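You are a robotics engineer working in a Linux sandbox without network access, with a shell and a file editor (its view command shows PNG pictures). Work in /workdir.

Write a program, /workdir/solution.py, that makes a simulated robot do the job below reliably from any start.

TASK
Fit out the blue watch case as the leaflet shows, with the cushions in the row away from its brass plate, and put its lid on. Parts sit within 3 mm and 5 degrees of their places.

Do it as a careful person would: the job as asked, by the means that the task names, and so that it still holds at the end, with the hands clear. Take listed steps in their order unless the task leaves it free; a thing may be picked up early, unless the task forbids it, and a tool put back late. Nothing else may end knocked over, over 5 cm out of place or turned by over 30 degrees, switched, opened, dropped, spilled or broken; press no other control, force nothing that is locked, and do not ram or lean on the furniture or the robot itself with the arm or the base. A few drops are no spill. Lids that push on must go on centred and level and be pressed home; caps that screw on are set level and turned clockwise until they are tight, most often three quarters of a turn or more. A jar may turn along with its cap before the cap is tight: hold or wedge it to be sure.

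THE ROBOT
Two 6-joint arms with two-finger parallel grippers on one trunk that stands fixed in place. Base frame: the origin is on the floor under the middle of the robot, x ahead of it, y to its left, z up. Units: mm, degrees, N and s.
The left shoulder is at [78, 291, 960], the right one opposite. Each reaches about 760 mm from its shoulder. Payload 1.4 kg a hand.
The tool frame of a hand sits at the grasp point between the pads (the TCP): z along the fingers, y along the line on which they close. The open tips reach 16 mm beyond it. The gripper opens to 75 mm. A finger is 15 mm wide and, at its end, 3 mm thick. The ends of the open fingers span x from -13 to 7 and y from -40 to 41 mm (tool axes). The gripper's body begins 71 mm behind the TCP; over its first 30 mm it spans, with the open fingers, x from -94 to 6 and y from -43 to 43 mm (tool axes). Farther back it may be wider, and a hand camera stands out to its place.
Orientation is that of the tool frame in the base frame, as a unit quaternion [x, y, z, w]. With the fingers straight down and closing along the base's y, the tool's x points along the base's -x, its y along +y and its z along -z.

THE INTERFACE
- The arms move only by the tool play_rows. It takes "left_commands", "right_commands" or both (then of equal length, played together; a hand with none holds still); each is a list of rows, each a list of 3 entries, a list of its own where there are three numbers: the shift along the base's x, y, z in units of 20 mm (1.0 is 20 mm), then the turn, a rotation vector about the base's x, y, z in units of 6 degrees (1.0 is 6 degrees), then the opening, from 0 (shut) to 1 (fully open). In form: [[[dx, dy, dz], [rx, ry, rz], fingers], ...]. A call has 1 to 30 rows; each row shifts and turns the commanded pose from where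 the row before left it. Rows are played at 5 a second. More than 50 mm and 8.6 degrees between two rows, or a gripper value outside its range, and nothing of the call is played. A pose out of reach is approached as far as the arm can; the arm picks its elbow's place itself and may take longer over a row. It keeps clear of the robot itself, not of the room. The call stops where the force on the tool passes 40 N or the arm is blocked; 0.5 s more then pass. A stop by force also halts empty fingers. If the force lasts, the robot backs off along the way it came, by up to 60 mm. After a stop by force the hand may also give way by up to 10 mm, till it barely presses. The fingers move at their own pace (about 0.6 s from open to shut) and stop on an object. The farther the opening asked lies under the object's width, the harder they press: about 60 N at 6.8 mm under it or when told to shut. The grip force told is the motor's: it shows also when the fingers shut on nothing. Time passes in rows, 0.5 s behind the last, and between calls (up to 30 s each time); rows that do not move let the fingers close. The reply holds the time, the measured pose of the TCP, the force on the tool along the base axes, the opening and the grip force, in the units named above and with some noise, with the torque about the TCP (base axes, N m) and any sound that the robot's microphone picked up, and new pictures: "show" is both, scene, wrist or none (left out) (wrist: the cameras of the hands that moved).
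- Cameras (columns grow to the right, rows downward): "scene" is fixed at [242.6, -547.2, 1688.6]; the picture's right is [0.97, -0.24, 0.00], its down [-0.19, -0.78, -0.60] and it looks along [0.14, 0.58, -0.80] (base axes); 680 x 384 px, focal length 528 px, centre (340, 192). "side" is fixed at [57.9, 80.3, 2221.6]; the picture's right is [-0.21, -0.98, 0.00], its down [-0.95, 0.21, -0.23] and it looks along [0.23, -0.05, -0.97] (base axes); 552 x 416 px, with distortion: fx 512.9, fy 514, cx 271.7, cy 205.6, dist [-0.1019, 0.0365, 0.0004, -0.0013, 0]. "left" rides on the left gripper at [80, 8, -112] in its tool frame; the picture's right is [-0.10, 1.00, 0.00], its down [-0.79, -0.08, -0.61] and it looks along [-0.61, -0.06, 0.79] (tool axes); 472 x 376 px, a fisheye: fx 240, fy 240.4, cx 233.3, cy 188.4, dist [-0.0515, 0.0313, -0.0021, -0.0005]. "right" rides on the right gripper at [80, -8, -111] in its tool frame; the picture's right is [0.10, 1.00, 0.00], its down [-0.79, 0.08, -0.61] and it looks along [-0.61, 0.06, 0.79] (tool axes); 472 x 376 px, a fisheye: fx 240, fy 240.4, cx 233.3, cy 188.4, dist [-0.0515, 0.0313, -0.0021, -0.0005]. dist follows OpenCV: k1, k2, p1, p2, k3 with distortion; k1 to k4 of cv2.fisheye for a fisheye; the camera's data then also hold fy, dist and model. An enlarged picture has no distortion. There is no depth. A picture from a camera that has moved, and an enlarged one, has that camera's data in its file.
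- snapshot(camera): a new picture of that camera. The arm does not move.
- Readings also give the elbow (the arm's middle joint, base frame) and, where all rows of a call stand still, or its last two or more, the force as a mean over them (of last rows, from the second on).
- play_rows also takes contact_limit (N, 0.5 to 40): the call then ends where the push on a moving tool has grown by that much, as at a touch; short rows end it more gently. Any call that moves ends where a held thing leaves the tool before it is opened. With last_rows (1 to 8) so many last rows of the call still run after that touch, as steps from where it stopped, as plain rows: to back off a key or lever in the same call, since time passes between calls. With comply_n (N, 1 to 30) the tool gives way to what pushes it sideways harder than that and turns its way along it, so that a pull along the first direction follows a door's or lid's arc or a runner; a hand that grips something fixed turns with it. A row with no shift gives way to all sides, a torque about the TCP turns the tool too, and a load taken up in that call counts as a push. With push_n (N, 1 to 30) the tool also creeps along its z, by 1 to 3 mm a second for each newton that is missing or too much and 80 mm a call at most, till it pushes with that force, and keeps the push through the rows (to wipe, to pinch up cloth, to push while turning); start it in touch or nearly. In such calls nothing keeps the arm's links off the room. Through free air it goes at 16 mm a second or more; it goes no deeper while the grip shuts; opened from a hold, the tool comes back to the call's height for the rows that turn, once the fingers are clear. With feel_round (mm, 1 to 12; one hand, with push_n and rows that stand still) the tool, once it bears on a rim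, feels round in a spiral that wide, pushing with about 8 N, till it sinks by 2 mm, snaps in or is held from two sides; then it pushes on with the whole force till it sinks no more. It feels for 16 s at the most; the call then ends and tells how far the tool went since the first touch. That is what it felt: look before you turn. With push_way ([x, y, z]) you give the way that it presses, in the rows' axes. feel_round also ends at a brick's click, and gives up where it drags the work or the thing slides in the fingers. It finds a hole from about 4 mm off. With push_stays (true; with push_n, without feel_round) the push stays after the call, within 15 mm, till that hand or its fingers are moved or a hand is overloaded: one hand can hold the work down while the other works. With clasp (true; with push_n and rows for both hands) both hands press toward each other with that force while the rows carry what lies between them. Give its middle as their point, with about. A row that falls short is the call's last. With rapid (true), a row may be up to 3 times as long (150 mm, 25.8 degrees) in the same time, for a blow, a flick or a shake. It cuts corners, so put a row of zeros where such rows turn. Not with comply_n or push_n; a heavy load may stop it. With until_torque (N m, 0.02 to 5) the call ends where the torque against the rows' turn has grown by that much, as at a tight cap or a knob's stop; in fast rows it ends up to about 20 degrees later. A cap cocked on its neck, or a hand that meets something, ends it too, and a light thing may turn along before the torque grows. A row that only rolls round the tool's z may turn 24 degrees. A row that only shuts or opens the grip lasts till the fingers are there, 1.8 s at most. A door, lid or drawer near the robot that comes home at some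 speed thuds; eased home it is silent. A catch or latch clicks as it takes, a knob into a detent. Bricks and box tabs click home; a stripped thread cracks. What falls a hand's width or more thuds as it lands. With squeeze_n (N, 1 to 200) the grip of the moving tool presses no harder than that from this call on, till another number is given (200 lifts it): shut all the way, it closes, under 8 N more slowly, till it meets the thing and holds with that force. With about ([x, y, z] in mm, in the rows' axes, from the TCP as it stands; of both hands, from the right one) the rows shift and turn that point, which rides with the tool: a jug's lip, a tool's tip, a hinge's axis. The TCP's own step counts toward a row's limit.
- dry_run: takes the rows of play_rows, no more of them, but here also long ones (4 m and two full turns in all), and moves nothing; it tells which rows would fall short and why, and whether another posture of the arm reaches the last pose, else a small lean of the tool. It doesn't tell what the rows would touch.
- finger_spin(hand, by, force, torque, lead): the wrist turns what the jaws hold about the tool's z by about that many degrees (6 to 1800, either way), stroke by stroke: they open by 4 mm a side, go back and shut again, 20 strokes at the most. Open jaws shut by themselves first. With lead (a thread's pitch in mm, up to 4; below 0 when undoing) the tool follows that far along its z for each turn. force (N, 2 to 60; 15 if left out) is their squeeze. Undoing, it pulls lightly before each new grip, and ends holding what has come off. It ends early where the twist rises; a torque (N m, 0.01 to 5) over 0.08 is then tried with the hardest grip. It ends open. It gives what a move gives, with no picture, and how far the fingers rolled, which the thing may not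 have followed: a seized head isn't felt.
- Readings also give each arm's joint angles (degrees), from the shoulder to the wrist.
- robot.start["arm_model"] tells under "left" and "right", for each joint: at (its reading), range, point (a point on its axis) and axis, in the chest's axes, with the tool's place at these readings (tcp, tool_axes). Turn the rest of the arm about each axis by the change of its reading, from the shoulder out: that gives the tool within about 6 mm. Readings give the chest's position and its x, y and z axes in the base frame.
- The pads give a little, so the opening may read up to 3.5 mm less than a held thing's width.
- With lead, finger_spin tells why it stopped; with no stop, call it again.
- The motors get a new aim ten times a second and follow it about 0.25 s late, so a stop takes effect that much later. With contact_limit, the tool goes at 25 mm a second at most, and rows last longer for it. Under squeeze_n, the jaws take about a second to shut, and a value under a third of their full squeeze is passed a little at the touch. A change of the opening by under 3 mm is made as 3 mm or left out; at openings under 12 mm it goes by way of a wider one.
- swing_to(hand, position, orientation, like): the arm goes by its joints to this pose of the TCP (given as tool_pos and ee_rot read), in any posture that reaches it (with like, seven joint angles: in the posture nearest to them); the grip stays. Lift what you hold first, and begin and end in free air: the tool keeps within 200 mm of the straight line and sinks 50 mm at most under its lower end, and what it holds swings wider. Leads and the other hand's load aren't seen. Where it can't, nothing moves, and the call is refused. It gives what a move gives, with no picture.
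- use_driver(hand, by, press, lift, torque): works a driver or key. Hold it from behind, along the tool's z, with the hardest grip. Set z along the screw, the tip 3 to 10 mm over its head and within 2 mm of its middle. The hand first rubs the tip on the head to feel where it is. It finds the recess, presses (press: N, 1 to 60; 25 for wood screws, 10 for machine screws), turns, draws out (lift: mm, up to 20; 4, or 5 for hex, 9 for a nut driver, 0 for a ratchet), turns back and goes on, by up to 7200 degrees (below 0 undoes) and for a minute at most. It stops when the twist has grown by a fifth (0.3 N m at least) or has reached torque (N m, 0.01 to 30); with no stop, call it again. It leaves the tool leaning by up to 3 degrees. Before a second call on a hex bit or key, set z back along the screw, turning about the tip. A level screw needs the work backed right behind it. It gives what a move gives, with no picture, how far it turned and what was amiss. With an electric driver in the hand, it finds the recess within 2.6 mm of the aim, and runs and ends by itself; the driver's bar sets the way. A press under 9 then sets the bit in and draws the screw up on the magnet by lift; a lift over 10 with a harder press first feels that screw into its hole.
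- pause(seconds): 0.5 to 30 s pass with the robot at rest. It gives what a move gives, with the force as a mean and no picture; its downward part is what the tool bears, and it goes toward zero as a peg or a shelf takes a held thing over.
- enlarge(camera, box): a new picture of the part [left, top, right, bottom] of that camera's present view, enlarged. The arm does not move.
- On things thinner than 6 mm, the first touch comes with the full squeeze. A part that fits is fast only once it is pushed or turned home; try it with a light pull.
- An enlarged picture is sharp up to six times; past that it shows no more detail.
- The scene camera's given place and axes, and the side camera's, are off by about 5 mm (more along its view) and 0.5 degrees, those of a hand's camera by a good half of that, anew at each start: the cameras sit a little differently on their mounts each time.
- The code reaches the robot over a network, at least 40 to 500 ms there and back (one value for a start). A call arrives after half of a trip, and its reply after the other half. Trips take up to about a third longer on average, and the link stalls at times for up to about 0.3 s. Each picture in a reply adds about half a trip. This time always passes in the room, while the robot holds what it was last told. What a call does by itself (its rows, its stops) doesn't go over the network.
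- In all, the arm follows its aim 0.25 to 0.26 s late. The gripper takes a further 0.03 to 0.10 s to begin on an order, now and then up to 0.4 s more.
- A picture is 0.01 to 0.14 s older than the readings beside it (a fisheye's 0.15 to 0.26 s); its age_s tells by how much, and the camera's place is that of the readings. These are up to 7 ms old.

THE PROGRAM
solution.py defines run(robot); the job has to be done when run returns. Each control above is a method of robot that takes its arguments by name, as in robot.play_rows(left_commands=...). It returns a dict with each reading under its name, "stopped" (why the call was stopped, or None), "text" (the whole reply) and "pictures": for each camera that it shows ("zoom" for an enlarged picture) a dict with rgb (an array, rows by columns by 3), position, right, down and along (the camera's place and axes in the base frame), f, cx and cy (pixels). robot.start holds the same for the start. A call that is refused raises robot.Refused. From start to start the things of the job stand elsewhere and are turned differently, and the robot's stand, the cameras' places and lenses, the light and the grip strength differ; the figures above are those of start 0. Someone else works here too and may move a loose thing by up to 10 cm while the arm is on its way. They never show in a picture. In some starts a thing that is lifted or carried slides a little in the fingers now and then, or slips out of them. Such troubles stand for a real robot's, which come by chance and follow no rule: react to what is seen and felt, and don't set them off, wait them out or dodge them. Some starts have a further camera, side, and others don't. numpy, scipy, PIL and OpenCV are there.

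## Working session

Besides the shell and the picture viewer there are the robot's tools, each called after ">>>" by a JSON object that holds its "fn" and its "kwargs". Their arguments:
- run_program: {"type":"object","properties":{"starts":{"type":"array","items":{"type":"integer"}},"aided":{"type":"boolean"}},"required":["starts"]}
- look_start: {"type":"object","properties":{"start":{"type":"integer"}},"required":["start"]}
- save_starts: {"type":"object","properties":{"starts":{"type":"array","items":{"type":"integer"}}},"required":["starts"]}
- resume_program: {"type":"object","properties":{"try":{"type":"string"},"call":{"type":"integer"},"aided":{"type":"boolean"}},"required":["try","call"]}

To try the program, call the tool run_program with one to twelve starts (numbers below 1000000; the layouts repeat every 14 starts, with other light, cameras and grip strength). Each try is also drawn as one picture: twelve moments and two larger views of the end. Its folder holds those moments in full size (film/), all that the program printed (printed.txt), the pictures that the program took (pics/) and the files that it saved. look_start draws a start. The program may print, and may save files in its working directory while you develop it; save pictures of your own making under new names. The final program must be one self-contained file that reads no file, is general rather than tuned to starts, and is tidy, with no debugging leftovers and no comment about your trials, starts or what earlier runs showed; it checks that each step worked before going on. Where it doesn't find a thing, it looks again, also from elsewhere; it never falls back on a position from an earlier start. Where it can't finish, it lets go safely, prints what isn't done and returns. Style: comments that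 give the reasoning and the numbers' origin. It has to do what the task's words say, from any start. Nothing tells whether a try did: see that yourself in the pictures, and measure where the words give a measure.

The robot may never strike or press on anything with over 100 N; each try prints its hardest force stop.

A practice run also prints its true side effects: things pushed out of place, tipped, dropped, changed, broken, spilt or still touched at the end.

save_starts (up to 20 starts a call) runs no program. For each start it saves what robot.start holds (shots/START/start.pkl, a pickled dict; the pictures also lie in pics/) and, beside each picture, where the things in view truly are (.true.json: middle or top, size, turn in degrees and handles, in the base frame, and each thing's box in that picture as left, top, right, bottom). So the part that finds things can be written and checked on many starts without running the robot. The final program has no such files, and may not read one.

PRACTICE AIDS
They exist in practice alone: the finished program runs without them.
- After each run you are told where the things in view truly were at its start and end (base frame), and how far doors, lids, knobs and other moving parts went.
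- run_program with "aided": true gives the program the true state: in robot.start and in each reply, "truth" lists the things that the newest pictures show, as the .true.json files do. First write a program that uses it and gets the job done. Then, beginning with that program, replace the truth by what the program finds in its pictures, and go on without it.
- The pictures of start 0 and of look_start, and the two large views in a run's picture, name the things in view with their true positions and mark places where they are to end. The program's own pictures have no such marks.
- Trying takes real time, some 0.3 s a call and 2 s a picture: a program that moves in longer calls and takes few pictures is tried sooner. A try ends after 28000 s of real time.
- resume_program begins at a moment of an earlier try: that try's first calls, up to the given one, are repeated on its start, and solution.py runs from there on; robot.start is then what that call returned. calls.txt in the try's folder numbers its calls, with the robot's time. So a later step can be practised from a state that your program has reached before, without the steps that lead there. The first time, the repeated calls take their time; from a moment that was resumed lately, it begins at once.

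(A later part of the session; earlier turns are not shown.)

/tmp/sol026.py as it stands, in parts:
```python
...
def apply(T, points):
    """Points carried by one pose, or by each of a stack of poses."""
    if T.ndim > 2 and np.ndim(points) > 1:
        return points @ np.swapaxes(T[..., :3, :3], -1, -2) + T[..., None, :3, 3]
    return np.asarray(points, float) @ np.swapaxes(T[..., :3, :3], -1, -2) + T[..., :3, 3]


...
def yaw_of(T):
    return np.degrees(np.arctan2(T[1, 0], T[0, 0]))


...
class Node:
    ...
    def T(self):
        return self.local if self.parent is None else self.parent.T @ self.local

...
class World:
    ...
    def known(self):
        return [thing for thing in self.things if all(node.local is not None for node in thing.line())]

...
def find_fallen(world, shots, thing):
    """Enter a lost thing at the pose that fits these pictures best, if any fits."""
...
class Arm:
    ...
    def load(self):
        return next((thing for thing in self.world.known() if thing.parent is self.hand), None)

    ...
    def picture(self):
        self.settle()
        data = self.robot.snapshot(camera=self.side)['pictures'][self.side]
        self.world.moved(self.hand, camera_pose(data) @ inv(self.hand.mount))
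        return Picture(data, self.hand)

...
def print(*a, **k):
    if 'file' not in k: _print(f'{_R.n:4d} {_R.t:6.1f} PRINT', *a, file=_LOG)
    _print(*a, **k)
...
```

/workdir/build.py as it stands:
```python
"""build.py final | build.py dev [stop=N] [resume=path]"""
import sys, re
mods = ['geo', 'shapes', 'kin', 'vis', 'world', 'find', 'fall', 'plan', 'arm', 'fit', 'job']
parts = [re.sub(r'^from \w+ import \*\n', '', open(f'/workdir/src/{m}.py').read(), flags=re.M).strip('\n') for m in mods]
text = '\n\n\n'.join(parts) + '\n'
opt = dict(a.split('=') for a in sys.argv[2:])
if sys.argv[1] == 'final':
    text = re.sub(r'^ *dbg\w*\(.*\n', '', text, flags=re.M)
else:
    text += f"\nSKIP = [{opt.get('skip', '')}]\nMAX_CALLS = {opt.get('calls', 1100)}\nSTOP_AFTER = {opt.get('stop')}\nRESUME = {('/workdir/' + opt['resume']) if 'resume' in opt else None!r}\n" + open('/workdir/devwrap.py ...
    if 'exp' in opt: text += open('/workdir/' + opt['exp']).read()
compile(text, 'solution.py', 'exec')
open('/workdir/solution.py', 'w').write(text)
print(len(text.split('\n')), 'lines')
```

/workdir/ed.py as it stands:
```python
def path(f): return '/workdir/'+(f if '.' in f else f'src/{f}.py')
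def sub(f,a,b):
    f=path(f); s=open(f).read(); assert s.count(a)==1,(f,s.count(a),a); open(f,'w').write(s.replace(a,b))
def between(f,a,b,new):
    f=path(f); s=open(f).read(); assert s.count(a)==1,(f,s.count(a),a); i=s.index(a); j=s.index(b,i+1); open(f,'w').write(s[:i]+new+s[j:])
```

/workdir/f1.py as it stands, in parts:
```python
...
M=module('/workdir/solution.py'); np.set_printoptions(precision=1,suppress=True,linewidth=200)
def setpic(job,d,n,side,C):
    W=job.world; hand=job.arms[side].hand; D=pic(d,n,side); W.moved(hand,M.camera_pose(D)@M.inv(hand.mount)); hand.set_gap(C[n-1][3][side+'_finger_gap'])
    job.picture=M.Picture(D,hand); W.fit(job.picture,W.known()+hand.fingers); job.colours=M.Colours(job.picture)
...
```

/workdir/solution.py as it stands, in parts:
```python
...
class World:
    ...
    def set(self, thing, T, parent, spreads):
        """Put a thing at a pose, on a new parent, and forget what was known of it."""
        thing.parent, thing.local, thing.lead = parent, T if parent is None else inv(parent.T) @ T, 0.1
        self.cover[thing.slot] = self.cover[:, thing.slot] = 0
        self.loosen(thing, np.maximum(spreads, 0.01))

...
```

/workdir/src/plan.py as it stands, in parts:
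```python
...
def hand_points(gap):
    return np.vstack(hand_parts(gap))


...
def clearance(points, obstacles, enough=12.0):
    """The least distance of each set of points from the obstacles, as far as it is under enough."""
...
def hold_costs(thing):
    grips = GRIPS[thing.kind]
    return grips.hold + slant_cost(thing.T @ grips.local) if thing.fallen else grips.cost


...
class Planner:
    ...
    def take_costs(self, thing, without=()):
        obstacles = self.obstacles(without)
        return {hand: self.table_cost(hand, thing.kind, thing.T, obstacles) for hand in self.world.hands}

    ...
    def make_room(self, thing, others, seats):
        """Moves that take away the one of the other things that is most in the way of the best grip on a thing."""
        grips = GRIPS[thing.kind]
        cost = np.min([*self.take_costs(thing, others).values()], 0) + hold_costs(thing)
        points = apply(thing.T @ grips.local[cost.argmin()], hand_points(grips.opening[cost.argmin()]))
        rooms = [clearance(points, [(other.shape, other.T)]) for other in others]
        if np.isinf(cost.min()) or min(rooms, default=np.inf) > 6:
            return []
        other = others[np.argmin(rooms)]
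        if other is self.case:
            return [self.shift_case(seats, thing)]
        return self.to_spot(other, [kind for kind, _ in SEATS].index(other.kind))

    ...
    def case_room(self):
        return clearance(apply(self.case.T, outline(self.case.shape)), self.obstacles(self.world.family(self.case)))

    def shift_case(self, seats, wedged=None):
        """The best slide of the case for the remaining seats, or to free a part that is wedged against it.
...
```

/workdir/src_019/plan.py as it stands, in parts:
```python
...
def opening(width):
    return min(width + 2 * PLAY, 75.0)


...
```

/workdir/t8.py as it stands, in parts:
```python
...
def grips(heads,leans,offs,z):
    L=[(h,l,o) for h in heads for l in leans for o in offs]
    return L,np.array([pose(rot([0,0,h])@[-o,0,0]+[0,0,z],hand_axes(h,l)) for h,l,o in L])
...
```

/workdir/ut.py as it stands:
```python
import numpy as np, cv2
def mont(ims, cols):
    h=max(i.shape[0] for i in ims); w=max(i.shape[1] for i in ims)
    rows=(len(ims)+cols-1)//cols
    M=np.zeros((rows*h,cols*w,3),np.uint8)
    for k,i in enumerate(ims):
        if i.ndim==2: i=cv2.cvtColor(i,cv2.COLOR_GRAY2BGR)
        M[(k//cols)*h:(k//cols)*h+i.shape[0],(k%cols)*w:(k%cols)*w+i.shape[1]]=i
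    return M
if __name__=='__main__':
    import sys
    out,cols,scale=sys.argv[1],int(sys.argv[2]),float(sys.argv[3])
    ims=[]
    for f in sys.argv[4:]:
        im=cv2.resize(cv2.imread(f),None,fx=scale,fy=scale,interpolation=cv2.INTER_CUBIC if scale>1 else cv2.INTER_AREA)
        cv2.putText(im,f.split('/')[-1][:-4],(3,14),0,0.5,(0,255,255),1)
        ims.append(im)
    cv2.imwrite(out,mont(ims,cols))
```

```bash
cd /workdir; cat src/world.py src/find.py; 
```

```text
from vis import *
from kin import *
# ------------------------------------------------------------------------------------------------
# The world: one Kalman filter holds where every thing is and how each hand's readings err
# ------------------------------------------------------------------------------------------------


class Node:
    """Something with a pose on its parent. Its unknowns are a twist along the parent's axes."""

    def __init__(self, kind, local=None, parent=None, unknowns=6):
        self.kind, self.shape = kind, SHAPES.get(kind)
        self.local, self.parent = local, parent
        self.unknowns, self.slot = unknowns, slice(0, 0)
        self.sightings, self.last_seen = 0, None
        self.lead = 0.0     # by how much the pictures favour this way up over the other

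    @property
    def T(self):
        return self.local if self.parent is None else self.parent.T @ self.local

    @property
    def fallen(self):
        """Loose, and not upright on the table."""
        return self.parent is None and (self.T[2, 2] < 0.995 or self.T[2, 3] > TABLE_Z + 3)

    def line(self):
        """Itself and everything that it rides on."""
        return [self] + (self.parent.line() if self.parent else [])

    def basis(self):
        """The twist along the base's axes that each unknown causes."""
        return np.kron(np.eye(2), self.parent.T[:3, :3]) if self.parent else np.eye(6)

    def correct(self, change):
        self.local = nudged(self.local, change)


class Hand(Node):
    """Where a hand truly is: its reading plus an error that is learnt from its camera's pictures."""

    # Spreads of the error's parts, from the robot's description: a rest that changes from posture to
    # posture, the six joints' zeros, sag in four joints, the camera's mount, the arm's foot.
    REST = np.array([1.2] * 3 + [0.4] * 3)
    SPREADS = np.r_[REST, 0.5, 1, 1, 2, 2, 2, 1, 1, 2, 2, [3] * 3, [1] * 3, [3] * 3]

    def __init__(self, side, read, camera):
        super().__init__(side, read, unknowns=len(self.SPREADS))
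        self.mount, self.error = inv(read) @ camera, np.zeros(self.unknowns)
        self.jaws = Node('jaws', np.eye(4), self)
        self.fingers = [Node(kind, np.eye(4), self.jaws, 0) for kind in ('finger -', 'finger +')]
        self.palm = Node('palm', np.eye(4), self.jaws, 0)
        self.set_reading(read)

    def effects(self, read):
        """For readings: the twist of the tool that each unknown causes."""
        points, axes = (np.stack(np.broadcast_arrays(*each), -2) for each in posture(self.kind, read)[:2])
        joints = np.concatenate([np.cross(axes, read[..., None, :3, 3] - points) * np.pi / 180, axes], -1)
        load = dot(np.cross(apply(read, np.array([[-44, 0, -110]])) - points, -UP), axes) / 300     # the hand's weight
        mount = np.swapaxes(np.kron(np.eye(2), read[..., :3, :3]), -1, -2)
        shifts = np.broadcast_to(np.eye(6), mount.shape)
        parts = [shifts, joints, (joints * load[..., None])[..., 1:5, :], mount, shifts[..., :3, :]]
        return np.swapaxes(np.concatenate(parts, -2), -1, -2)

    def set_reading(self, read):
        self.read, self.effect = read, self.effects(read)
        self.correct(0)

    def set_gap(self, gap):
        self.gap = gap
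        for finger, side in zip(self.fingers, both(1)):
            finger.local = pose([0, side * gap / 2, 0])

    def basis(self):
        return self.effect

    def correct(self, change):
        self.error = self.error + change
        self.local = nudged(self.read, self.effect @ self.error)

    def reading_for(self, jaws, rounds=3):
        """What the arm has to read for its jaws to be at those poses."""
        read = wanted = jaws @ inv(self.jaws.local)
        for _ in range(rounds):
            read = nudged(wanted, -self.effects(read) @ self.error)
        return read

    def spare(self, jaws):
        """The reach that is left at those poses of the jaws. Only near cases are worked out exactly."""
        spare = posture(self.kind, jaws)[2]
        near = (spare > -20) & (spare < 60)
        if near.any():
            spare[near] = posture(self.kind, self.reading_for(jaws[near], 1))[2]
        return spare


class World:
    def __init__(self, hands, things):
        self.hands, self.things = hands, things
        self.nodes = hands + [hand.jaws for hand in hands] + things
        ends = np.cumsum([node.unknowns for node in self.nodes])
        for node, end in zip(self.nodes, ends):
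            node.slot = slice(end - node.unknowns, end)
        self.cover = np.eye(ends[-1]) * 1e-4
        for hand in hands:
            self.loosen(hand, Hand.SPREADS)
            self.loosen(hand.jaws, [3] * 3 + [0.3] * 3)     # the camera sits this far off its given place
        self.rng = np.random.default_rng(0)

    def known(self):
        return [thing for thing in self.things if all(node.local is not None for node in thing.line())]

    def family(self, node):
        """The node and the things that ride on it."""
        return [thing for thing in self.known() if node in thing.line()]

    def bodies(self, hand):
        return self.known() + hand.fingers + [hand.palm]

    def loosen(self, node, spreads):
        """Make a node less sure: by one spread for each unknown, or along each of some twists."""
        twists = np.diag(spreads) if np.ndim(spreads) == 1 else spreads
        self.cover[node.slot, node.slot] += twists.T @ twists

    def set(self, thing, T, parent, spreads):
        """Put a thing at a pose, on a new parent, and forget what was known of it."""
        thing.parent, thing.local, thing.lead = parent, T if parent is None else inv(parent.T) @ T, 0.1
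        self.cover[thing.slot] = self.cover[:, thing.slot] = 0
        self.loosen(thing, np.maximum(spreads, 0.01))

    @staticmethod
    def forget(thing):
        thing.last_seen, thing.parent, thing.local, thing.sightings = thing.T, None, None, 0

    def tie(self, thing, picture):
        """A thing that was placed by a picture shares that hand's error, sliding on the table along its ray."""
        hand, at = picture.hand, thing.T[:3, 3]
        ray, effect = at - picture.camera[:3, 3], hand.basis()
        shift = effect[:3] + np.cross(effect[3:].T, at - hand.T[:3, 3]).T * np.pi / 180
        twist = np.vstack([shift - np.outer(ray / ray[2], shift[2]), np.outer(UP, effect[5])])
        link = np.eye(len(self.cover))
        link[thing.slot, hand.slot] = twist
        self.cover = link @ self.cover @ link.T

    def moved(self, hand, read):
        """A new reading. The rest of the hand's error is a new one after some 150 mm of travel."""
        way = twist_to(hand.read, read)
        kept = np.exp(-(norm(way[:3]) + 3 * norm(way[3:])) / 150)
        rest = slice(hand.slot.start, hand.slot.start + 6)
        self.cover[rest] *= kept
        self.cover[:, rest] *= kept
        self.cover[rest, rest] += np.diag((1 - kept ** 2) * Hand.REST ** 2)
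        hand.error = hand.error * np.r_[[kept] * 6, np.ones(hand.unknowns - 6)]
        hand.set_reading(read)

    def save(self):
        return self.cover.copy(), [dict(vars(node)) for node in self.nodes]

    def restore(self, saved):
        self.cover = saved[0].copy()
        for node, state in zip(self.nodes, saved[1]):
            vars(node).update(state)

    def jacobian(self, lines, bodies):
        """Pixels across each line for every unknown: what carries the body, less what carries the camera."""
        J = np.zeros((len(lines.X), len(self.cover)))
        for node in self.nodes:
            sign = np.array([node in body.line() for body in bodies])[lines.owner] - 1.0 * (node is lines.picture.hand)
            if sign.any():
                J[:, node.slot] = sign[:, None] * lines.jacobian(node.T) @ node.basis()
        return J

    def fit(self, picture, matched):
        """Bring the edges of these bodies onto the picture; the filter shares out the corrections."""
        bodies, root = self.bodies(picture.hand), np.linalg.cholesky(self.cover)
        total, information, narrowing = np.zeros(len(root)), np.eye(len(root)), 1.0
        for stage in range(4):
            lines = Lines(picture, bodies, matched)
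            if len(lines.X) < 8:
                break
            J = self.jacobian(lines, bodies) @ root
            width = narrowing * np.percentile(norm(J), 80)
            if stage < 2 and width > 1.0:
                # Too unsure to take the nearest steps: search the six ways in which it is most unsure.
                lines.scan(min(3 * width, 50))
                ways = np.linalg.eigh(J.T @ J)[1][:, -6:] * narrowing
                step = ways @ lines.search(J @ ways, self.rng)
                narrowing = 0.25
            else:
                lines.scan(4)
                step, information = self.refine(lines, bodies, J, -total)
                narrowing = 0.0
            total += step
            for node in self.nodes:
                if node.local is not None:
                    node.correct((root @ step)[node.slot])
            if narrowing == 0 and abs(J @ step).max() < 0.7:
                break
        self.cover = root @ np.linalg.solve(information, root.T)

    @staticmethod
    def refine(lines, bodies, J, prior):
        """Robust least squares. A body that mostly misses its steps is not there, and gets no say."""
        step = np.zeros(len(prior))
        trust = np.array([0.2 if body.unknowns == 0 else 1.0 for body in bodies])   # the fingers' shape is rough
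        for spread in (2.0, 1.5, 1.2, 1.2):
            place, score = lines.nearest(J @ step, spread)
            weight = score * lines.clean / (1 + ((place - J @ step) / (0.5 * spread)) ** 2)
            held, offered = (np.bincount(lines.owner, w, len(bodies)) for w in (weight, lines.clean))
            # Errors along one body's edges are alike, so more than 80 points tell no more.
            say = trust * np.clip(held / (offered + 1e-9) / 0.3, 0, 1) ** 2 / (1 + held / 80)
            weight *= say[lines.owner] / 0.5 ** 2       # a step is placed to half a pixel
            information = J.T @ (J * weight[:, None]) + np.eye(len(prior))
            step = np.linalg.solve(information, J.T @ (weight * place) + prior)
        return step, information

    def match(self, picture, matched):
        """The share of these bodies' visible edge points that lie on fitting steps, and their number."""
        lines = Lines(picture, self.bodies(picture.hand), matched)
        if len(lines.X) < 8:
            return 0.0, 0.0
        lines.scan(2)
        place, score = lines.nearest(np.zeros(len(lines.X)), 1.2)
        return np.average((score > 0.25) & (abs(place) < 1.2), weights=lines.clean), lines.clean.sum()
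from world import *
# ------------------------------------------------------------------------------------------------
# Finding a thing whose place is unknown: colour proposes places, the edges decide
# ------------------------------------------------------------------------------------------------

CELL = 3.0      # mm, of the plan view
PLAN = np.stack(np.meshgrid(np.arange(150, 960, CELL), np.arange(-560, 720, CELL), indexing='ij'), 2)
SYMMETRY = {'pad': 90, 'coffer': 90, 'holder': 360}     # the others look alike after half a turn
SMALL = ('cushion', 'roll', 'pad', 'coffer')
FOUND, SURE = 0.65, 0.8     # shares of fitting edges; a wrong pose mostly gives under 0.5


def on_plan(picture, image, height):
    """An image laid out on the level plane at that height above the table."""
    uv, inside = picture.pixels(np.dstack([PLAN, np.full(PLAN.shape[:2], TABLE_Z + height)]))
    return sample(image, uv), inside


class Colours:
    """A picture's colours, balanced on the cutting mat, and which of its pixels show the hand."""

    def __init__(self, picture):
        self.picture, hand = picture, picture.hand
        uv = np.stack(np.meshgrid(*map(np.arange, picture.size // 2)), 2) * 2.0
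        owner = cast(picture.camera[:3, 3], picture.rays(uv.reshape(-1, 2)), hand.fingers + [hand.palm])[1]
        self.free = cv2.resize((owner < 0).reshape(uv.shape[:2]).astype(np.float32), tuple(picture.size))
        smooth = cv2.GaussianBlur(picture.rgb, (0, 0), 0.7)
        seen, inside = on_plan(picture, np.dstack([smooth, self.free]), 0)
        table = seen[inside & (seen[..., 3] > 0.5) & (PLAN[..., 0] > 280) & (PLAN[..., 0] < 700), :3]
        mat = np.array(COLOURS['mat'], float)
        for _ in range(8):      # the commonest colour near the mat's
            weight = np.exp(-0.5 * norm((features(table) - features(mat)) / [0.25, 0.12, 0.06]) ** 2)
            mat = (weight @ table + mat) / (weight.sum() + 1)
        self.features = features(smooth * (COLOURS['mat'] / mat))
        ground = sum(np.exp(-0.5 * norm((self.features - features(COLOURS[paint])) / spread) ** 2)
                     for paint, spread in (('mat', [0.3, 0.06, 0.04]), ('wood', [0.3, 0.12, 0.08])))
        seen, inside = on_plan(picture, np.dstack([ground, self.free]), 0)
        self.ground = (inside & (seen > [0.4, 0.5]).all(2)).astype(np.float32)

    def likeness(self, paint, seen=None):
        """From 0 to 1: could the pixels show that paint, in shade or light, in glare or blurred with the mat?"""
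        seen = self.features if seen is None else seen
        top = np.array(COLOURS[PAINTS[paint]], float)
        misses = [norm((seen - look) / np.r_[0.25, [0.07 + 0.2 * norm(look[1:])] * 2])
                  for look in features([0.46 * top, 0.7 * top, top, top + 50, 0.6 * top + 35])]
        return np.exp(-0.5 * np.min(misses, 0) ** 2).astype(np.float32)

    def shown(self, family):
        """The share of these things that lies in the picture and is not behind the hand."""
        spread = np.array(corners(*[(0.1, 0.3, 0.5, 0.7, 0.9)] * 3))
        points = [apply(thing.T, thing.shape.low + spread * (thing.shape.high - thing.shape.low)) for thing in family]
        uv, inside = self.picture.pixels(np.array(points))
        return np.mean(sample(self.free, uv) * inside)

    def covered(self, world, family, count):
        """Of so many spots round these things, those that should show them, with their paints and normals."""
        picture, bodies = self.picture, world.bodies(self.picture.hand)
        uv = picture.pixels(np.vstack([apply(thing.T, thing.shape.points) for thing in family]))[0]
        uv = world.rng.uniform(*np.clip([uv.min(0), uv.max(0)], 0, picture.size - 1), (count, 2))
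        _, owner, paint, normal = cast(picture.camera[:3, 3], picture.rays(uv), bodies)
        own = np.isin(owner, [bodies.index(thing) for thing in family])
        return sample(self.features, uv[None])[0][own], sample(picture.rgb, uv[None])[0][own], paint[own], normal[own]

    def agreement(self, world, family):
        """How well the pixels that these things should cover have their colours."""
        seen, _, paint, _ = self.covered(world, family, 500)
        return sum(self.likeness(p, seen[paint == p]).sum() for p in set(paint)) / (len(paint) + 1)

    def unexplained(self, world, thing):
        """What a thing's paints and the light on its faces leave over of its pixels, as a logarithm."""
        _, rgb, paint, normal = self.covered(world, [thing], 10000)
        causes = np.c_[normal, paint[:, None] == np.arange(len(PAINTS))]
        return np.log(np.mean(norm(rgb - causes @ np.linalg.lstsq(causes, rgb, rcond=None)[0])))

    def plate_side(self, world, case):
        """A vector toward the side of the case that shows the brass plate, or away from a side that is plain blue."""
        eye, found = self.picture.camera[:3, 3], np.zeros(3)
        for side in both(1):
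            points = apply(case.T, corners((-14, 0, 14), (side * 67.5,), (13, 16, 19)))
            rays, outward = unit(points - eye), side * case.T[:3, 1]
            uv, inside = self.picture.pixels(points)
            shown = inside & (rays @ outward < -0.25)
            shown &= cast(eye, rays, world.bodies(self.picture.hand))[0] > norm(points - eye) - 2
            brass, blue = (self.likeness(PAINTS.index(paint), sample(self.features, uv[None])[0]) for paint in ('brass', 'blue'))
            found += outward * np.mean(shown * (brass - blue / 2))
        return found


def proposals(colours, family, turns):
    """Likely places (x, y, yaw) of a family that now stands at the origin, by its colours from above."""
    points = np.vstack([apply(thing.T, thing.shape.points) for thing in family])
    half = int(norm(points[:, :2]).max() / CELL) + 6
    grid = np.stack(np.meshgrid(*[np.arange(-3 * half - 1, 3 * half + 2) * CELL / 3] * 2, indexing='ij'), 2)
    eye = UP * 20000
    spots = np.dstack([grid, np.full(grid.shape[:2], TABLE_Z + 20)]).reshape(-1, 3)
    paints = cast(eye, unit(spots - eye), family)[2].reshape(grid.shape[:2])
    window = maximum_filter(paints > 0, 29)
    contrast, filled = np.zeros((2, len(turns)) + PLAN.shape[:2], np.float32)

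    def matched(plan, kernel, yaw):
        turned = cv2.warpAffine(kernel, cv2.getRotationMatrix2D((3 * half + 1,) * 2, yaw, 1), kernel.shape)
        coarse = cv2.resize(turned, (2 * half + 1,) * 2, interpolation=cv2.INTER_AREA) * 9
        return cv2.filter2D(plan, -1, coarse, borderType=cv2.BORDER_CONSTANT)

    for paint in np.unique(paints[paints > 0]):
        # A painted solid is seen with its sides, so it is looked for somewhat under its top.
        highest = max((apply(thing.T, solid.points)[:, 2] for thing in family for solid in thing.shape.solids
                       if solid.paint == paint), key=np.max)
        plan, inside = on_plan(colours.picture, np.dstack([colours.likeness(paint), colours.free]),
                               0.7 * highest.max() + 0.3 * highest.min() - TABLE_Z)
        plan = np.where(inside & (plan[..., 1] > 0.5), plan[..., 0], 0.2)     # what is hidden may be either
        painted = paints == paint
        around = window & ~maximum_filter(painted, 9)
        for k, yaw in enumerate(turns):
            filled[k] += matched(plan, painted / np.count_nonzero(paints), yaw)
            if PAINTS[paint] != 'grey':     # which is too like the mat to stand out
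                contrast[k] += matched(plan, painted / painted.sum() - around / around.sum(), yaw)
    score = contrast * filled ** 2
    best = score.max(0) * (cv2.blur(colours.ground, (2 * half + 15,) * 2) > 0.15)      # on the table only
    best *= norm(PLAN - colours.picture.camera[:2, 3]) < 480        # farther off, a cushion is under 20 pixels wide
    peaks = np.argwhere((best == maximum_filter(best, 11)) & (best > max(0.02, 0.15 * best.max())))
    return [(*PLAN[i, j], turns[score[:, i, j].argmax()]) for i, j in sorted(peaks, key=lambda at: -best[tuple(at)])]


def level(shift, turn):
    """Spreads for a thing that rests on something level."""
    return np.array([shift, shift, 0.1, 0.1, 0.1, turn])


def find(world, colours, thing):
    """Look for a thing all over the picture, and enter it if it is there."""
    picture, period = colours.picture, SYMMETRY.get(thing.kind, 180)
    before = world.save()
    others = [other for other in world.known() if other.kind == thing.kind or thing.kind in SMALL and not other.parent]

    def vacant(place):
        """No other thing stands there."""
        places = [(apply(inv(other.T), np.r_[place[:2], TABLE_Z]), other.shape) for other in others]
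        return all((abs(local[:2]) > np.maximum(shape.high[:2], 15)).any() for local, shape in places)

    # Of the turns that look alike, those nearest to the last one seen are tried: the case's two ends differ.
    first = 0 if thing.last_seen is None else yaw_of(thing.last_seen) - period / 2
    thing.local = pose(UP * TABLE_Z)
    family, small = world.family(thing), thing.kind in SMALL
    places = list(filter(vacant, proposals(colours, family, first + np.arange(0, period, 10))))
    best, state = FOUND, before
    for x, y, yaw in places[:8]:
        # The colours tell little about a small thing's turn, or which way round the holder stands.
        for turn in range(0, period, 45 if small else 180):
            world.restore(before)
            world.set(thing, pose([x, y, TABLE_Z], yaw=yaw + turn), None, level(5, 12) if small else level(7, 4))
            world.tie(thing, picture)
            if colours.shown(family) < 0.7:
                continue
            world.fit(picture, family)
            share, count = world.match(picture, family)
            if (share > best and count > (15 if small else 50) and vacant(thing.T[:, 3])
                    and colours.agreement(world, family) > 0.35):
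                best, state = share, world.save()
        if best > (FOUND if small else SURE):      # a big thing can half fit when it is laid across itself
            break
    world.restore(state)
    return state is not before
```

```bash
cd /workdir; cat src/fall.py; cat devwrap.py; cat rep2.py lg.py
```

```text
from find import *
# ------------------------------------------------------------------------------------------------
# Finding a thing that has fallen. It may lie anyhow, on the table or on the other things, and
# one picture leaves open how; so several are searched together.
# ------------------------------------------------------------------------------------------------


def laid_down(shape, T):
    """The nearest pose in which a shape lies on the table with one of its six sides."""
    k = abs(T[2, :3]).argmax()
    axis = np.cross(T[:3, k] * np.sign(T[2, k]), UP)
    T = nudged(T, np.r_[0, 0, 0, unit(axis) * np.degrees(np.arcsin(norm(axis)))])
    return raised(T, TABLE_Z - apply(T, shape.points)[:, 2].min())


def lies_flat(shape, T, within=2.5):
    return norm(twist_to(T, laid_down(shape, T))) < within


def leeway(shape, T, shift, turn):
    """Spreads for a loose thing: along the table if it lies flat on that, else in all ways."""
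    return level(shift, turn) if lies_flat(shape, T) else np.repeat([shift, turn], 3)


def overturns(shape, axis=(1, 0, 0)):
    """No turn, and one, two and three quarter turns about a shape's middle."""
    return pose(np.tile(shape.centre, (4, 1)), rot(np.outer([0, 90, 180, 270], axis))) @ pose(-shape.centre)


def overturn(world, colours, thing):
    """Which way up a fallen thing lies shows only faintly, in its edges and its shading. So each picture votes."""
    before, scores = world.save(), []
    for turn in overturns(thing.shape)[::2]:
        world.restore(before)
        thing.local = thing.local @ turn
        world.loosen(thing, leeway(thing.shape, thing.T, 1, 2))
        world.fit(colours.picture, [thing])
        share, count = world.match(colours.picture, [thing])
        scores.append(share - colours.unexplained(world, thing) if count > 15 else np.nan)
    lead = thing.lead + np.nan_to_num(scores[0] - scores[1])
    dbg('overturn', thing.kind, thing.lead, lead)
    if lead >= 0:
        world.restore(before)
    thing.lead = abs(lead)


class Clue:
    """What one picture says of a missing thing: where its colours show and nothing else explains them."""

    def __init__(self, world, colours, shape):
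        self.picture = picture = colours.picture
        self.eye = picture.camera[:3, 3]
        rays = picture.rays(np.stack(np.meshgrid(*map(np.arange, picture.size)), 2).reshape(-1, 2))
        depth, _, paint, _ = cast(self.eye, rays, world.bodies(picture.hand))
        self.behind = (self.eye + rays * depth[:, None]).reshape(picture.rgb.shape)
        self.depth, paint = depth.reshape(colours.free.shape), paint.reshape(colours.free.shape)
        explained = np.max([maximum_filter(paint == p, 5) * colours.likeness(p) for p in np.unique(paint)]
                           + [(paint == 0) * colours.likeness(PAINTS.index('wood'))], 0)
        self.gain = np.zeros((len(PAINTS),) + paint.shape, np.float32)
        for p in {solid.paint for solid in shape.solids}:
            like = colours.likeness(p)
            self.gain[p] = (like - np.maximum(explained, 0.6 - like)) * colours.free

    def cover(self, X, normals, paints):
        """For sets of surface points: about 1 where they hide as many such pixels as the thing does on average."""
        uv, inside = self.picture.pixels(X)
        u, v = np.moveaxis(np.rint(uv).astype(int) * inside[..., None], 2, 0)
        nearer = (self.eye[2] - TABLE_Z) / (self.eye[2] - X[..., 2])
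        area = 4 * np.maximum(dot(normals, unit(self.eye - X)), 0) * nearer ** 2
        return np.mean(area * inside * (norm(X - self.eye) < self.depth[v, u] + 2) * self.gain[paints, v, u], 1)

    def spots(self, paint, near):
        """The points behind the plainest patches of that paint, each with its weight."""
        gain = np.maximum(self.gain[paint], 0) * np.exp(-0.5 * (norm(self.behind - near) / 200) ** 2)
        gain = cv2.GaussianBlur(gain, (0, 0), 8)
        peaks = np.argwhere((gain == maximum_filter(gain, 41)) & (gain > 0.02))
        return [(gain[v, u], self.behind[v, u], self.eye) for v, u in peaks]


class Search:
    """Tries many poses. A good one rests on something, and agrees with the clues of all the pictures."""

    def __init__(self, world, shots, thing):
        self.world, self.thing, self.shots = world, thing, shots
        self.clues = [Clue(world, colours, thing.shape) for colours in shots]
        self.points, self.normals, self.paints = thing.shape.skin(250, world.rng)
        down = unit(np.dstack([PLAN, np.full(PLAN.shape[:2], -1e5)])).reshape(-1, 3)
        self.ground = (1e5 + cast(1e5 * UP, down, world.known())[0] * down[:, 2]).reshape(PLAN.shape[:2])

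    def ground_under(self, X):
        cells = np.clip(np.rint((X[..., :2] - PLAN[0, 0]) / CELL).astype(int), 0, np.array(self.ground.shape) - 1)
        return self.ground[cells[..., 0], cells[..., 1]]

    def merit(self, poses):
        X, normals = apply(poses, self.points), self.normals @ np.swapaxes(poses[:, :3, :3], 1, 2)
        above = X[..., 2] - self.ground_under(X)
        floating, sunk = np.maximum(above.min(1) - 3, 0), np.clip(-above - 1, 0, 8).mean(1)
        return np.mean([clue.cover(X, normals, self.paints) for clue in self.clues], 0) - floating / 50 - sunk / 5

    def spots(self):
        """The three likeliest places, each with the eye that it was seen from."""
        spots, kept = [s for clue in self.clues for s in clue.spots(self.paints[0], self.thing.last_seen[:3, 3])], []
        for _, spot, eye in sorted(spots, key=lambda each: -each[0]):
            if all(norm(spot - other) > 50 for other, _ in kept):
                kept.append((spot, eye))
        return kept[:3]

    def poses(self, spot, eye):
        """The best poses before a spot: many are drawn, and the best of them climb by ever smaller steps."""
        rng, shape = self.world.rng, self.thing.shape
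        middles = spot + np.outer(rng.uniform(0, 70, 3000), unit(eye - spot))
        middles += rng.normal(0, norm(shape.high - shape.low) / 8, (3000, 3)) * [1, 1, 0]
        tilts = rng.normal(size=(3000, 3)) * [1, 1, 0] * rng.choice([10, 30, 90], (3000, 1))
        poses, from_middle = pose(middles, rot(tilts) @ rot(np.outer(rng.uniform(0, 360, 3000), UP))), pose(-shape.centre)
        poses = poses[np.argsort(-self.merit(poses @ from_middle))[:28]]
        for step in np.geomspace(1, 0.15, 12):
            twists = rng.normal(size=(len(poses), 40, 6)) * rng.uniform(0, step, (len(poses), 40, 6))
            twists[:, 0] = 0
            trials = nudged(poses[:, None], twists * np.repeat([9, 35], 3))
            merits = self.merit(trials.reshape(-1, 4, 4) @ from_middle).reshape(trials.shape[:2])
            best = np.argsort(-merits.max(1))[:-2]
            poses = trials[best, merits[best].argmax(1)]
        return poses[self.merit(poses @ from_middle) > 0.1] @ from_middle

    def fitted(self, T):
        """That pose fitted to the edges, with the share of them that fit, if at least two pictures show it."""
        world, thing, before = self.world, self.thing, self.world.save()
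        for spread in (3, 2, 1.5):
            # With only the table under it, a thing that is nearly flat lies flat.
            if lies_flat(thing.shape, T, 12) and np.mean(self.ground_under(apply(T, self.points)) > TABLE_Z + 2) < 0.1:
                T = laid_down(thing.shape, T)
            world.set(thing, T, None, leeway(thing.shape, T, spread, 2 * spread))
            pictures = [colours.picture for colours in self.shots if colours.shown([thing]) > 0.4]
            for picture in pictures:
                world.fit(picture, [thing])
                world.loosen(thing, leeway(thing.shape, T, 0.5, 0.5))       # each picture's own error
            T = thing.T
        matches = np.array([world.match(picture, [thing]) for picture in pictures]).reshape(-1, 2)
        world.restore(before)
        return T, np.average(matches[:, 0], weights=matches[:, 1]) if (matches[:, 1] > 12).sum() > 1 else 0.0

    def worth(self, fit):
        """Edges count most, then colours. In doubt, a thing is upright, and flat on the table."""
        T, share = fit
        return share + self.merit(T[None])[0] / 2 + 0.03 * T[2, 2] + 0.08 * lies_flat(self.thing.shape, T)


def find_fallen(world, shots, thing):
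    """Enter a lost thing at the pose that fits these pictures best, if any fits."""
    before, shape, starts = world.save(), thing.shape, []
    if thing.local is not None:
        starts.append(thing.T)
        world.forget(thing)
    search = Search(world, shots, thing)
    starts += [T @ turn for spot in search.spots() for T in search.poses(*spot) for turn in overturns(shape)[::2]]
    fits = [search.fitted(T) for T in starts]
    fits += [search.fitted(laid_down(shape, T)) for T, share in fits if share > FOUND and not lies_flat(shape, T)]
    T, share = max(fits, key=search.worth, default=(None, 0))
    dbg('search', thing.kind, len(shots), len(fits), share, *(() if T is None else (apply(T, shape.centre), T[2, :3] * 10)))
    world.restore(before)
    if share > (FOUND + SURE) / 2:
        if thing.kind == 'cushion':     # it looks alike on four of its sides
            T = max(T @ overturns(shape, [0, 1, 0]), key=lambda T: T[2, 2])
        world.set(thing, T, None, leeway(shape, T, 2, 4))
        thing.sightings = 1
        for colours in shots if thing.kind != 'cushion' else ():
            overturn(world, colours, thing)


# ---- development only
import pickle, time, os, sys, traceback, glob
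np.set_printoptions(precision=1, suppress=True, linewidth=200)
_LOG = open('dbg.txt', 'a', buffering=1)
class _Robot:
    def __init__(s, robot, n=0):
        s.r, s.n, s.start, s.Refused, s.t = robot, n, robot.start, robot.Refused, robot.start.get('t', 0); s.calls = []; s.last = robot.start
    def __getattr__(s, name):
        if name.startswith('__'): raise AttributeError(name)
        def call(**kw):
            s.n += 1
            if s.n > MAX_CALLS: dbg('PRINT too many calls'); raise SystemExit
            r = getattr(s.r, name)(**kw)
            s.t = r.get('t', s.t)
            if name != 'snapshot': s.last = r
            s.calls.append((s.n, name, kw, {k: v for k, v in r.items() if k != 'pictures'}))
            if r.get('stopped'): dbg('STOPPED', r['stopped'])
            for line in r.get('text', '').split('\n'):
                if 'sound' in line.lower() or 'heard' in line.lower(): dbg('SOUND', line)
            return r
        return call
    def __reduce__(s): return (_get_robot, ())
def _get_robot(): return _R
def dbg(*a):
    print(f'{_R.n:4d} {_R.t:6.1f}', *[round(float(x), 2) if isinstance(x, (float, np.floating)) else tuple(round(float(y), 2) for y in x) if isinstance(x, tuple) else x for x in a], file=_LOG)
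def dbg_error(e):
    if not isinstance(e, Trouble): dbg('PRINT ERROR', traceback.format_exc()); _print('UNEXPECTED', repr(e))
def dbg_force(arm):
    return np.array(_R.last.get(arm.side + '_mean force', _R.last[arm.side + '_ft_force']))
_print = print
def print(*a, **k):
    if 'file' not in k: _print(f'{_R.n:4d} {_R.t:6.1f} PRINT', *a, file=_LOG)
    _print(*a, **k)
_held = [None]
def dbg_held(arm, picture=None):
    if not arm: return
    if picture is None: _held[0] = arm.load.local
    else: dbg('  held', twist_to(_held[0], arm.load.local), arm.world.match(picture, [arm.load]), 'gap', arm.hand.gap)
def dbg_step(f, stage, tag='step'):
    h = f.in_case(f.foot)[:, 2]; T = inv(f.case.T) @ f.thing.T
    e = (apply(T, f.foot) - apply(f.target(*stage), f.foot)); o = np.argsort(apply(f.goal, f.foot) @ f.low)
    dbg('    ' + tag, tuple(stage), 'h', round(h.min(), 1), round(h.max(), 1), 'R', round(f.arm.resistance(f.free), 1), np.round(f.arm.felt - f.free, 2).tolist(), 'low', e[o[-1], :2], 'high', e[o[0], :2])
def dbg_refit(thing, better, share, count, new_share, new_count, old):
    if better or thing.parent is None or not isinstance(thing.parent, Hand): dbg('refit', 'TAKEN' if better else 'no', thing.kind, thing.sightings, (share, count), (new_share, new_count), twist_to(old, thing.local))
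def dbg_move(m):
    dbg('=== MOVE', m.thing.kind, m.hand.kind, 'lean', round(np.degrees(np.arccos(-m.local[2, 2]))), 'seat', m.seat, 'cost', m.cost, 'from', m.thing.T[:3, 3], 'to', m.goal[:3, 3], 'wall', round(time.time() - _T0))
def dbg_look(job, arm):
    W, pic = job.world, job.picture
    im = cv2.resize(pic.rgb[..., ::-1].astype(np.uint8), None, fx=2, fy=2, interpolation=cv2.INTER_CUBIC)
    B = W.bodies(pic.hand); L = Lines(pic, B, B[:-1])
    if len(L.uv):
        L.scan(3); pl, w = L.nearest(np.zeros(len(L.uv)), 1.5)
        for uv, p, ww in zip(L.uv, pl, w):
            c = (0, 255, 0) if ww > 0.25 and abs(p) < 0.6 else (0, 255, 255) if ww > 0.25 and abs(p) < 1.2 else (0, 0, 255)
            cv2.circle(im, tuple(np.rint(((uv + .5) * 2 - .5) * 16).astype(int)), 14, c, -1, cv2.LINE_AA, 4)
    cv2.imwrite(f'o{_R.n:04d}.jpg', im, [1, 88])
def dbg_checkpoint(job, tag=''):
    keep = job.__dict__.pop('picture', None), job.__dict__.pop('colours', None)
    shapes = [(n, n.shape) for n in job.world.nodes + [f for h in job.world.hands for f in h.fingers + [h.palm]]]
    for n, _ in shapes: n.shape = None
    with open(f'ck{_R.n:04d}.pkl', 'wb') as f: _Pickler(f).dump(job)
    for n, s in shapes: n.shape = s
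    job.picture, job.colours = keep
    pickle.dump(_R.calls, open('calls.pkl', 'wb'))
    dbg('checkpoint', tag)
    if len(job.seated) or 0 in SKIP and job.move:
        for k in SKIP: 
            job.seated[k] = Move(0, None, Node('cushion'), 0, None, k); job.seated[k].thing = Node('none')
    if STOP_AFTER is not None and len(job.seated) >= STOP_AFTER: raise SystemExit
_sits = Job.sits
Job.sits = lambda s, m, *a: True if m.thing.kind == 'none' else _sits(s, m, *a)
class _Pickler(pickle.Pickler):
    def persistent_id(s, o):
        if isinstance(o, type) and globals().get(o.__name__) is o and o.__module__ == Job.__module__: return o.__name__
        if isinstance(o, _Robot): return '_R'
class _Unpickler(pickle.Unpickler):
    def persistent_load(s, name): return globals()[name]
def run(robot):
    global _R, _T0
    _R, _T0 = _Robot(robot), time.time()
    pickle.dump(dict(robot.start, pictures={k: v for k, v in robot.start['pictures'].items() if k in ('left', 'right')}), open('start.pkl', 'wb'))
    try:
        if RESUME:
            _R.n = int(RESUME[-8:-4]); job = _Unpickler(open(RESUME, 'rb')).load()
            for n in job.world.nodes + [f for h in job.world.hands for f in h.fingers + [h.palm]]: n.shape = SHAPES.get(n.kind)
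        else:
            job = Job(_R)
        job.run()
    except SystemExit:
        pass
    except BaseException:
        dbg(traceback.format_exc()); print(traceback.format_exc()[-600:])
    dbg('END wall', round(time.time() - _T0))
    pickle.dump(_R.calls, open('calls.pkl', 'wb'))
import sys,re,glob
pat=sys.argv[1]
for d in sorted(glob.glob(pat if pat.startswith('/') else f'/workdir/runs/{pat}'+('' if 'start' in pat else '*'))):
    print('#####',d.split('/')[-1],end=''); out=''
    for l in open(d+'/dbg.txt'):
        l=re.sub(r' +',' ',l.strip()).replace('[ ','[').replace(' ]',']'); w=l.split(' ')
        if 'MOVE' in l: out+='\n'+w[0]+' '+re.sub(r' from.*','',' '.join(w[4:])).replace(' divider','').replace('lean ','L').replace('seat ','s').replace('cost ','c').replace('left','l').replace('right','r')
        elif ' dip ' in l or ' level ' in l: out+=f' {w[2][0]}{"+" if w[3]=="True" else "-"}{round(float(w[4]))}'
        elif ' sway ' in l: out+=' ~'
        elif ' sink ' in l: out+=f' drop{round(float(w[3]))} R{round(float(w[4]))} z{w[7]}'
        elif ' seated' in l: out+=' S'+re.search(r'\[.*\]',l).group(0).replace('. ',' ').replace('-0 ','0 ')+' '+' '.join(x[:4] for x in w[-2:-1])
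        elif re.search('PRINT|Traceback|Error|STOPPED|SOUND|END|FAKE',l): out+='\n  !! '+l[:130]
        elif 'TAKEN' in l: out+=' (refit '+w[4]+' '+l[l.rindex('['):]+')'
        elif ' lost ' in l: out+=' (lost '+w[3]+')'
    print(out)
import sys,re
d,a,b=sys.argv[1],int(sys.argv[2]),int(sys.argv[3])
for l in open(f'/workdir/runs/{d}/dbg.txt'):
    w=l.split()
    if w and w[0].isdigit() and a<=int(w[0])<=b and 'checkpoint' not in l and (len(sys.argv)<5 or re.search(sys.argv[4],l)):
        l=re.sub(r'np.float64\(([^)]*)\)',lambda m:m.group(1)[:4],l); l=re.sub(r' +',' ',' '.join(l.split(None,2)[::2]).strip()).replace('[ ','[').replace(' ]',']').replace(', ',',')
        print(l[:170])
```

```bash
cd /workdir; cat f1.py; cat > /tmp/t2.py <<'E'
import sys; sys.path.insert(0,'/workdir')
from f1 import *
import copy
run,ck='026_start7',86
d='/workdir/runs/'+run; C={c[0]:c for c in pickle.load(open(d+'/calls.pkl','rb'))}; job=load(M,d,ck); W=job.world; sh=[]
th=job.parts[0]
for n in (95,99):
    setpic(job,d,n,C[n][2]['camera'],C); job.picture.hand=copy.deepcopy(job.picture.hand); sh.append(job.colours)
M.find_fallen(W,sh,th); print(th.T, job.case.T[:3,3], job.planner.case_room())
P=job.planner
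for wo in ([],[job.case],[job.case,job.holder],[job.case,job.holder]+job.parts[1:4], W.known()):
    c=np.min([*P.take_costs(th,wo).values()],0)+M.hold_costs(th); print(len(wo), c.min(), np.isfinite(c).sum())
m=P.shift_case(list(range(14)),th); print(m.cost,m.goal[:3,3],M.yaw_of(m.goal),M.yaw_of(job.case.T))
E
python3 /tmp/t2.py
```

```text
"""Offline: fallen-thing search on recorded pictures. scenes() yields (name, job, kinds)."""
import sys,pickle,glob,time,cv2,numpy as np
from replay import module
from inhand import pic, load
from ut import mont
M=module('/workdir/solution.py'); np.set_printoptions(precision=1,suppress=True,linewidth=200)
def setpic(job,d,n,side,C):
    W=job.world; hand=job.arms[side].hand; D=pic(d,n,side); W.moved(hand,M.camera_pose(D)@M.inv(hand.mount)); hand.set_gap(C[n-1][3][side+'_finger_gap'])
    job.picture=M.Picture(D,hand); W.fit(job.picture,W.known()+hand.fingers); job.colours=M.Colours(job.picture)
def views(run,ck,last,forget=()):
    d='/workdir/runs/'+run; C={c[0]:c for c in pickle.load(open(d+'/calls.pkl','rb'))}
    for n in range(ck,last+1):
        if n in C and C[n][1]=='snapshot':
            job=load(M,d,ck)
            for t in job.world.things:
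                if t.local is not None and (isinstance(t.parent,M.Hand) or getattr(t,'dropped',0) or t.kind in forget): job.world.forget(t)
            setpic(job,d,n,C[n][2]['camera'],C); yield n,job
def draw(job,things,box=None,z=3):
    P,W=job.picture,job.world; im=cv2.resize(P.rgb[...,::-1].astype(np.uint8),None,fx=z,fy=z,interpolation=cv2.INTER_CUBIC)
    L=M.Lines(P,W.bodies(P.hand),things)
    if len(L.uv):
        L.scan(3); pl,w=L.nearest(np.zeros(len(L.uv)),1.5)
        for uv,p,ww in zip(L.uv,pl,w): cv2.circle(im,tuple(np.rint(((uv+.5)*z-.5)*16).astype(int)),16,(0,255,0) if ww>.25 and abs(p)<1.2 else (0,0,255),-1,cv2.LINE_AA,4)
    c=np.clip(P.pixels(M.apply(things[0].T,things[0].shape.centre))[0],box,P.size-box).astype(int)*z
    return im[c[1]-box*z:c[1]+box*z,c[0]-box*z:c[0]+box*z].copy()
[[ -0.4   0.8   0.5 452.4]
 [  0.9   0.4   0.2 -25.2]
 [  0.    0.5  -0.9 764. ]
 [  0.    0.    0.    1. ]] [534.8  -0.5 739.9] 3.049241555815456
0 inf 0
1 inf 0
2 inf 0
5 inf 0
16 inf 0
-45.955461070136124 [550.9  33.5 739.9] -65.4900741565267 -64.69113419129845
```

```bash
cd /workdir; cat > /tmp/e.py <<'E'
from ed import *
sub('plan','''        points = apply(thing.T @ grips.local[cost.argmin()], hand_points(grips.opening[cost.argmin()]))
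        rooms = [clearance(points, [(other.shape, other.T)]) for other in others]
        if np.isinf(cost.min()) or min(rooms, default=np.inf) > 6:
''','''        points = apply(thing.T @ grips.local[cost.argmin()], hand_points(grips.opening[cost.argmin()]))
        if np.isinf(cost.min()):        # no grip suits the way it leans, so what it leans on has to go
            points = apply(thing.T, thing.shape.points)
        rooms = [clearance(points, [(other.shape, other.T)]) for other in others]
        if min(rooms, default=np.inf) > 6:
''')
E
PYTHONPATH=/workdir python3 /tmp/e.py; python3 build.py dev calls=1600; python3 /tmp/t.py
```

```text
2260 lines
[[ -0.4   0.8   0.5 452.4]
 [  0.9   0.4   0.2 -25.2]
 [  0.    0.5  -0.9 764. ]
 [  0.    0.    0.    1. ]] [534.8  -0.5 739.9] 3.049241555815456
case -45.43395664982922 [561.   36.7 739.9] -69.06526147972866 4.669654846191406Traceback (most recent call last):
  File "/tmp/t.py", line 11, in <module>
    job.case.local=m.goal; t=time.time(); m=job.next_move(); print(m.thing.kind,m.cost,m.goal[:3,3],m.then,time.time()-t)
                                            ~~~~~~~~~~~~~^^
  File "/workdir/solution.py", line 2101, in next_move
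    raise Trouble(f'no hand can take the {things[0].kind} to its place')
sol.Trouble: no hand can take the long divider to its place
```

```bash
cd /workdir; python3 build.py final; python3 -m pyflakes solution.py 2>&1 | head; grep -n block_diag solution.py; awk 'length>120 {print FILENAME": "FNR": "length}' src/*.py; python3 - <<'E'
import ast,re
src=open('/workdir/solution.py').read(); t=ast.parse(src)
names=[n.name for n in ast.walk(t) if isinstance(n,(ast.FunctionDef,ast.ClassDef))]+[x.id for n in t.body if isinstance(n,ast.Assign) for tg in n.targets for x in ast.walk(tg) if isinstance(x,ast.Name)]
for n in set(names):
    if len(re.findall(r'\b'+n+r'\b',src))<2: print('unused',n)
# unused locals / attributes
for f in ast.walk(t):
    if isinstance(f,ast.FunctionDef):
        st={x.id for x in ast.walk(f) if isinstance(x,ast.Name) and isinstance(x.ctx,ast.Store)}|{a.arg for a in f.args.args}
        ld={x.id for x in ast.walk(f) if isinstance(x,ast.Name) and isinstance(x.ctx,ast.Load)}
        if st-ld-{'_','self'}: print(f.name,st-ld)
st={x.attr for x in ast.walk(t) if isinstance(x,ast.Attribute) and isinstance(x.ctx,ast.Store)}
ld={x.attr for x in ast.walk(t) if isinstance(x,ast.Attribute) and isinstance(x.ctx,ast.Load)}
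print(st-ld)
E
```

```text
2138 lines
python3.13: No module named pyflakes
6:from scipy.linalg import block_diag
src/fall.py: 114: 122
src/fall.py: 159: 124
src/find.py: 84: 129
src/job.py: 117: 125
src/job.py: 166: 121
src/job.py: 394: 122
src/plan.py: 65: 121
src/plan.py: 66: 130
src/plan.py: 74: 121
src/plan.py: 260: 128
src/plan.py: 271: 126
src/plan.py: 280: 129
src/plan.py: 289: 132
src/plan.py: 301: 136
src/plan.py: 330: 129
src/plan.py: 365: 124
src/plan.py: 389: 124
set()
```

```bash
cd /workdir; ls shots | head -30
```

```text
0
1
10
11
12
13
14
15
16
17
18
19
2
20
21
22
23
24
25
26
27
3
39
4
5
53
6
7
8
9
```

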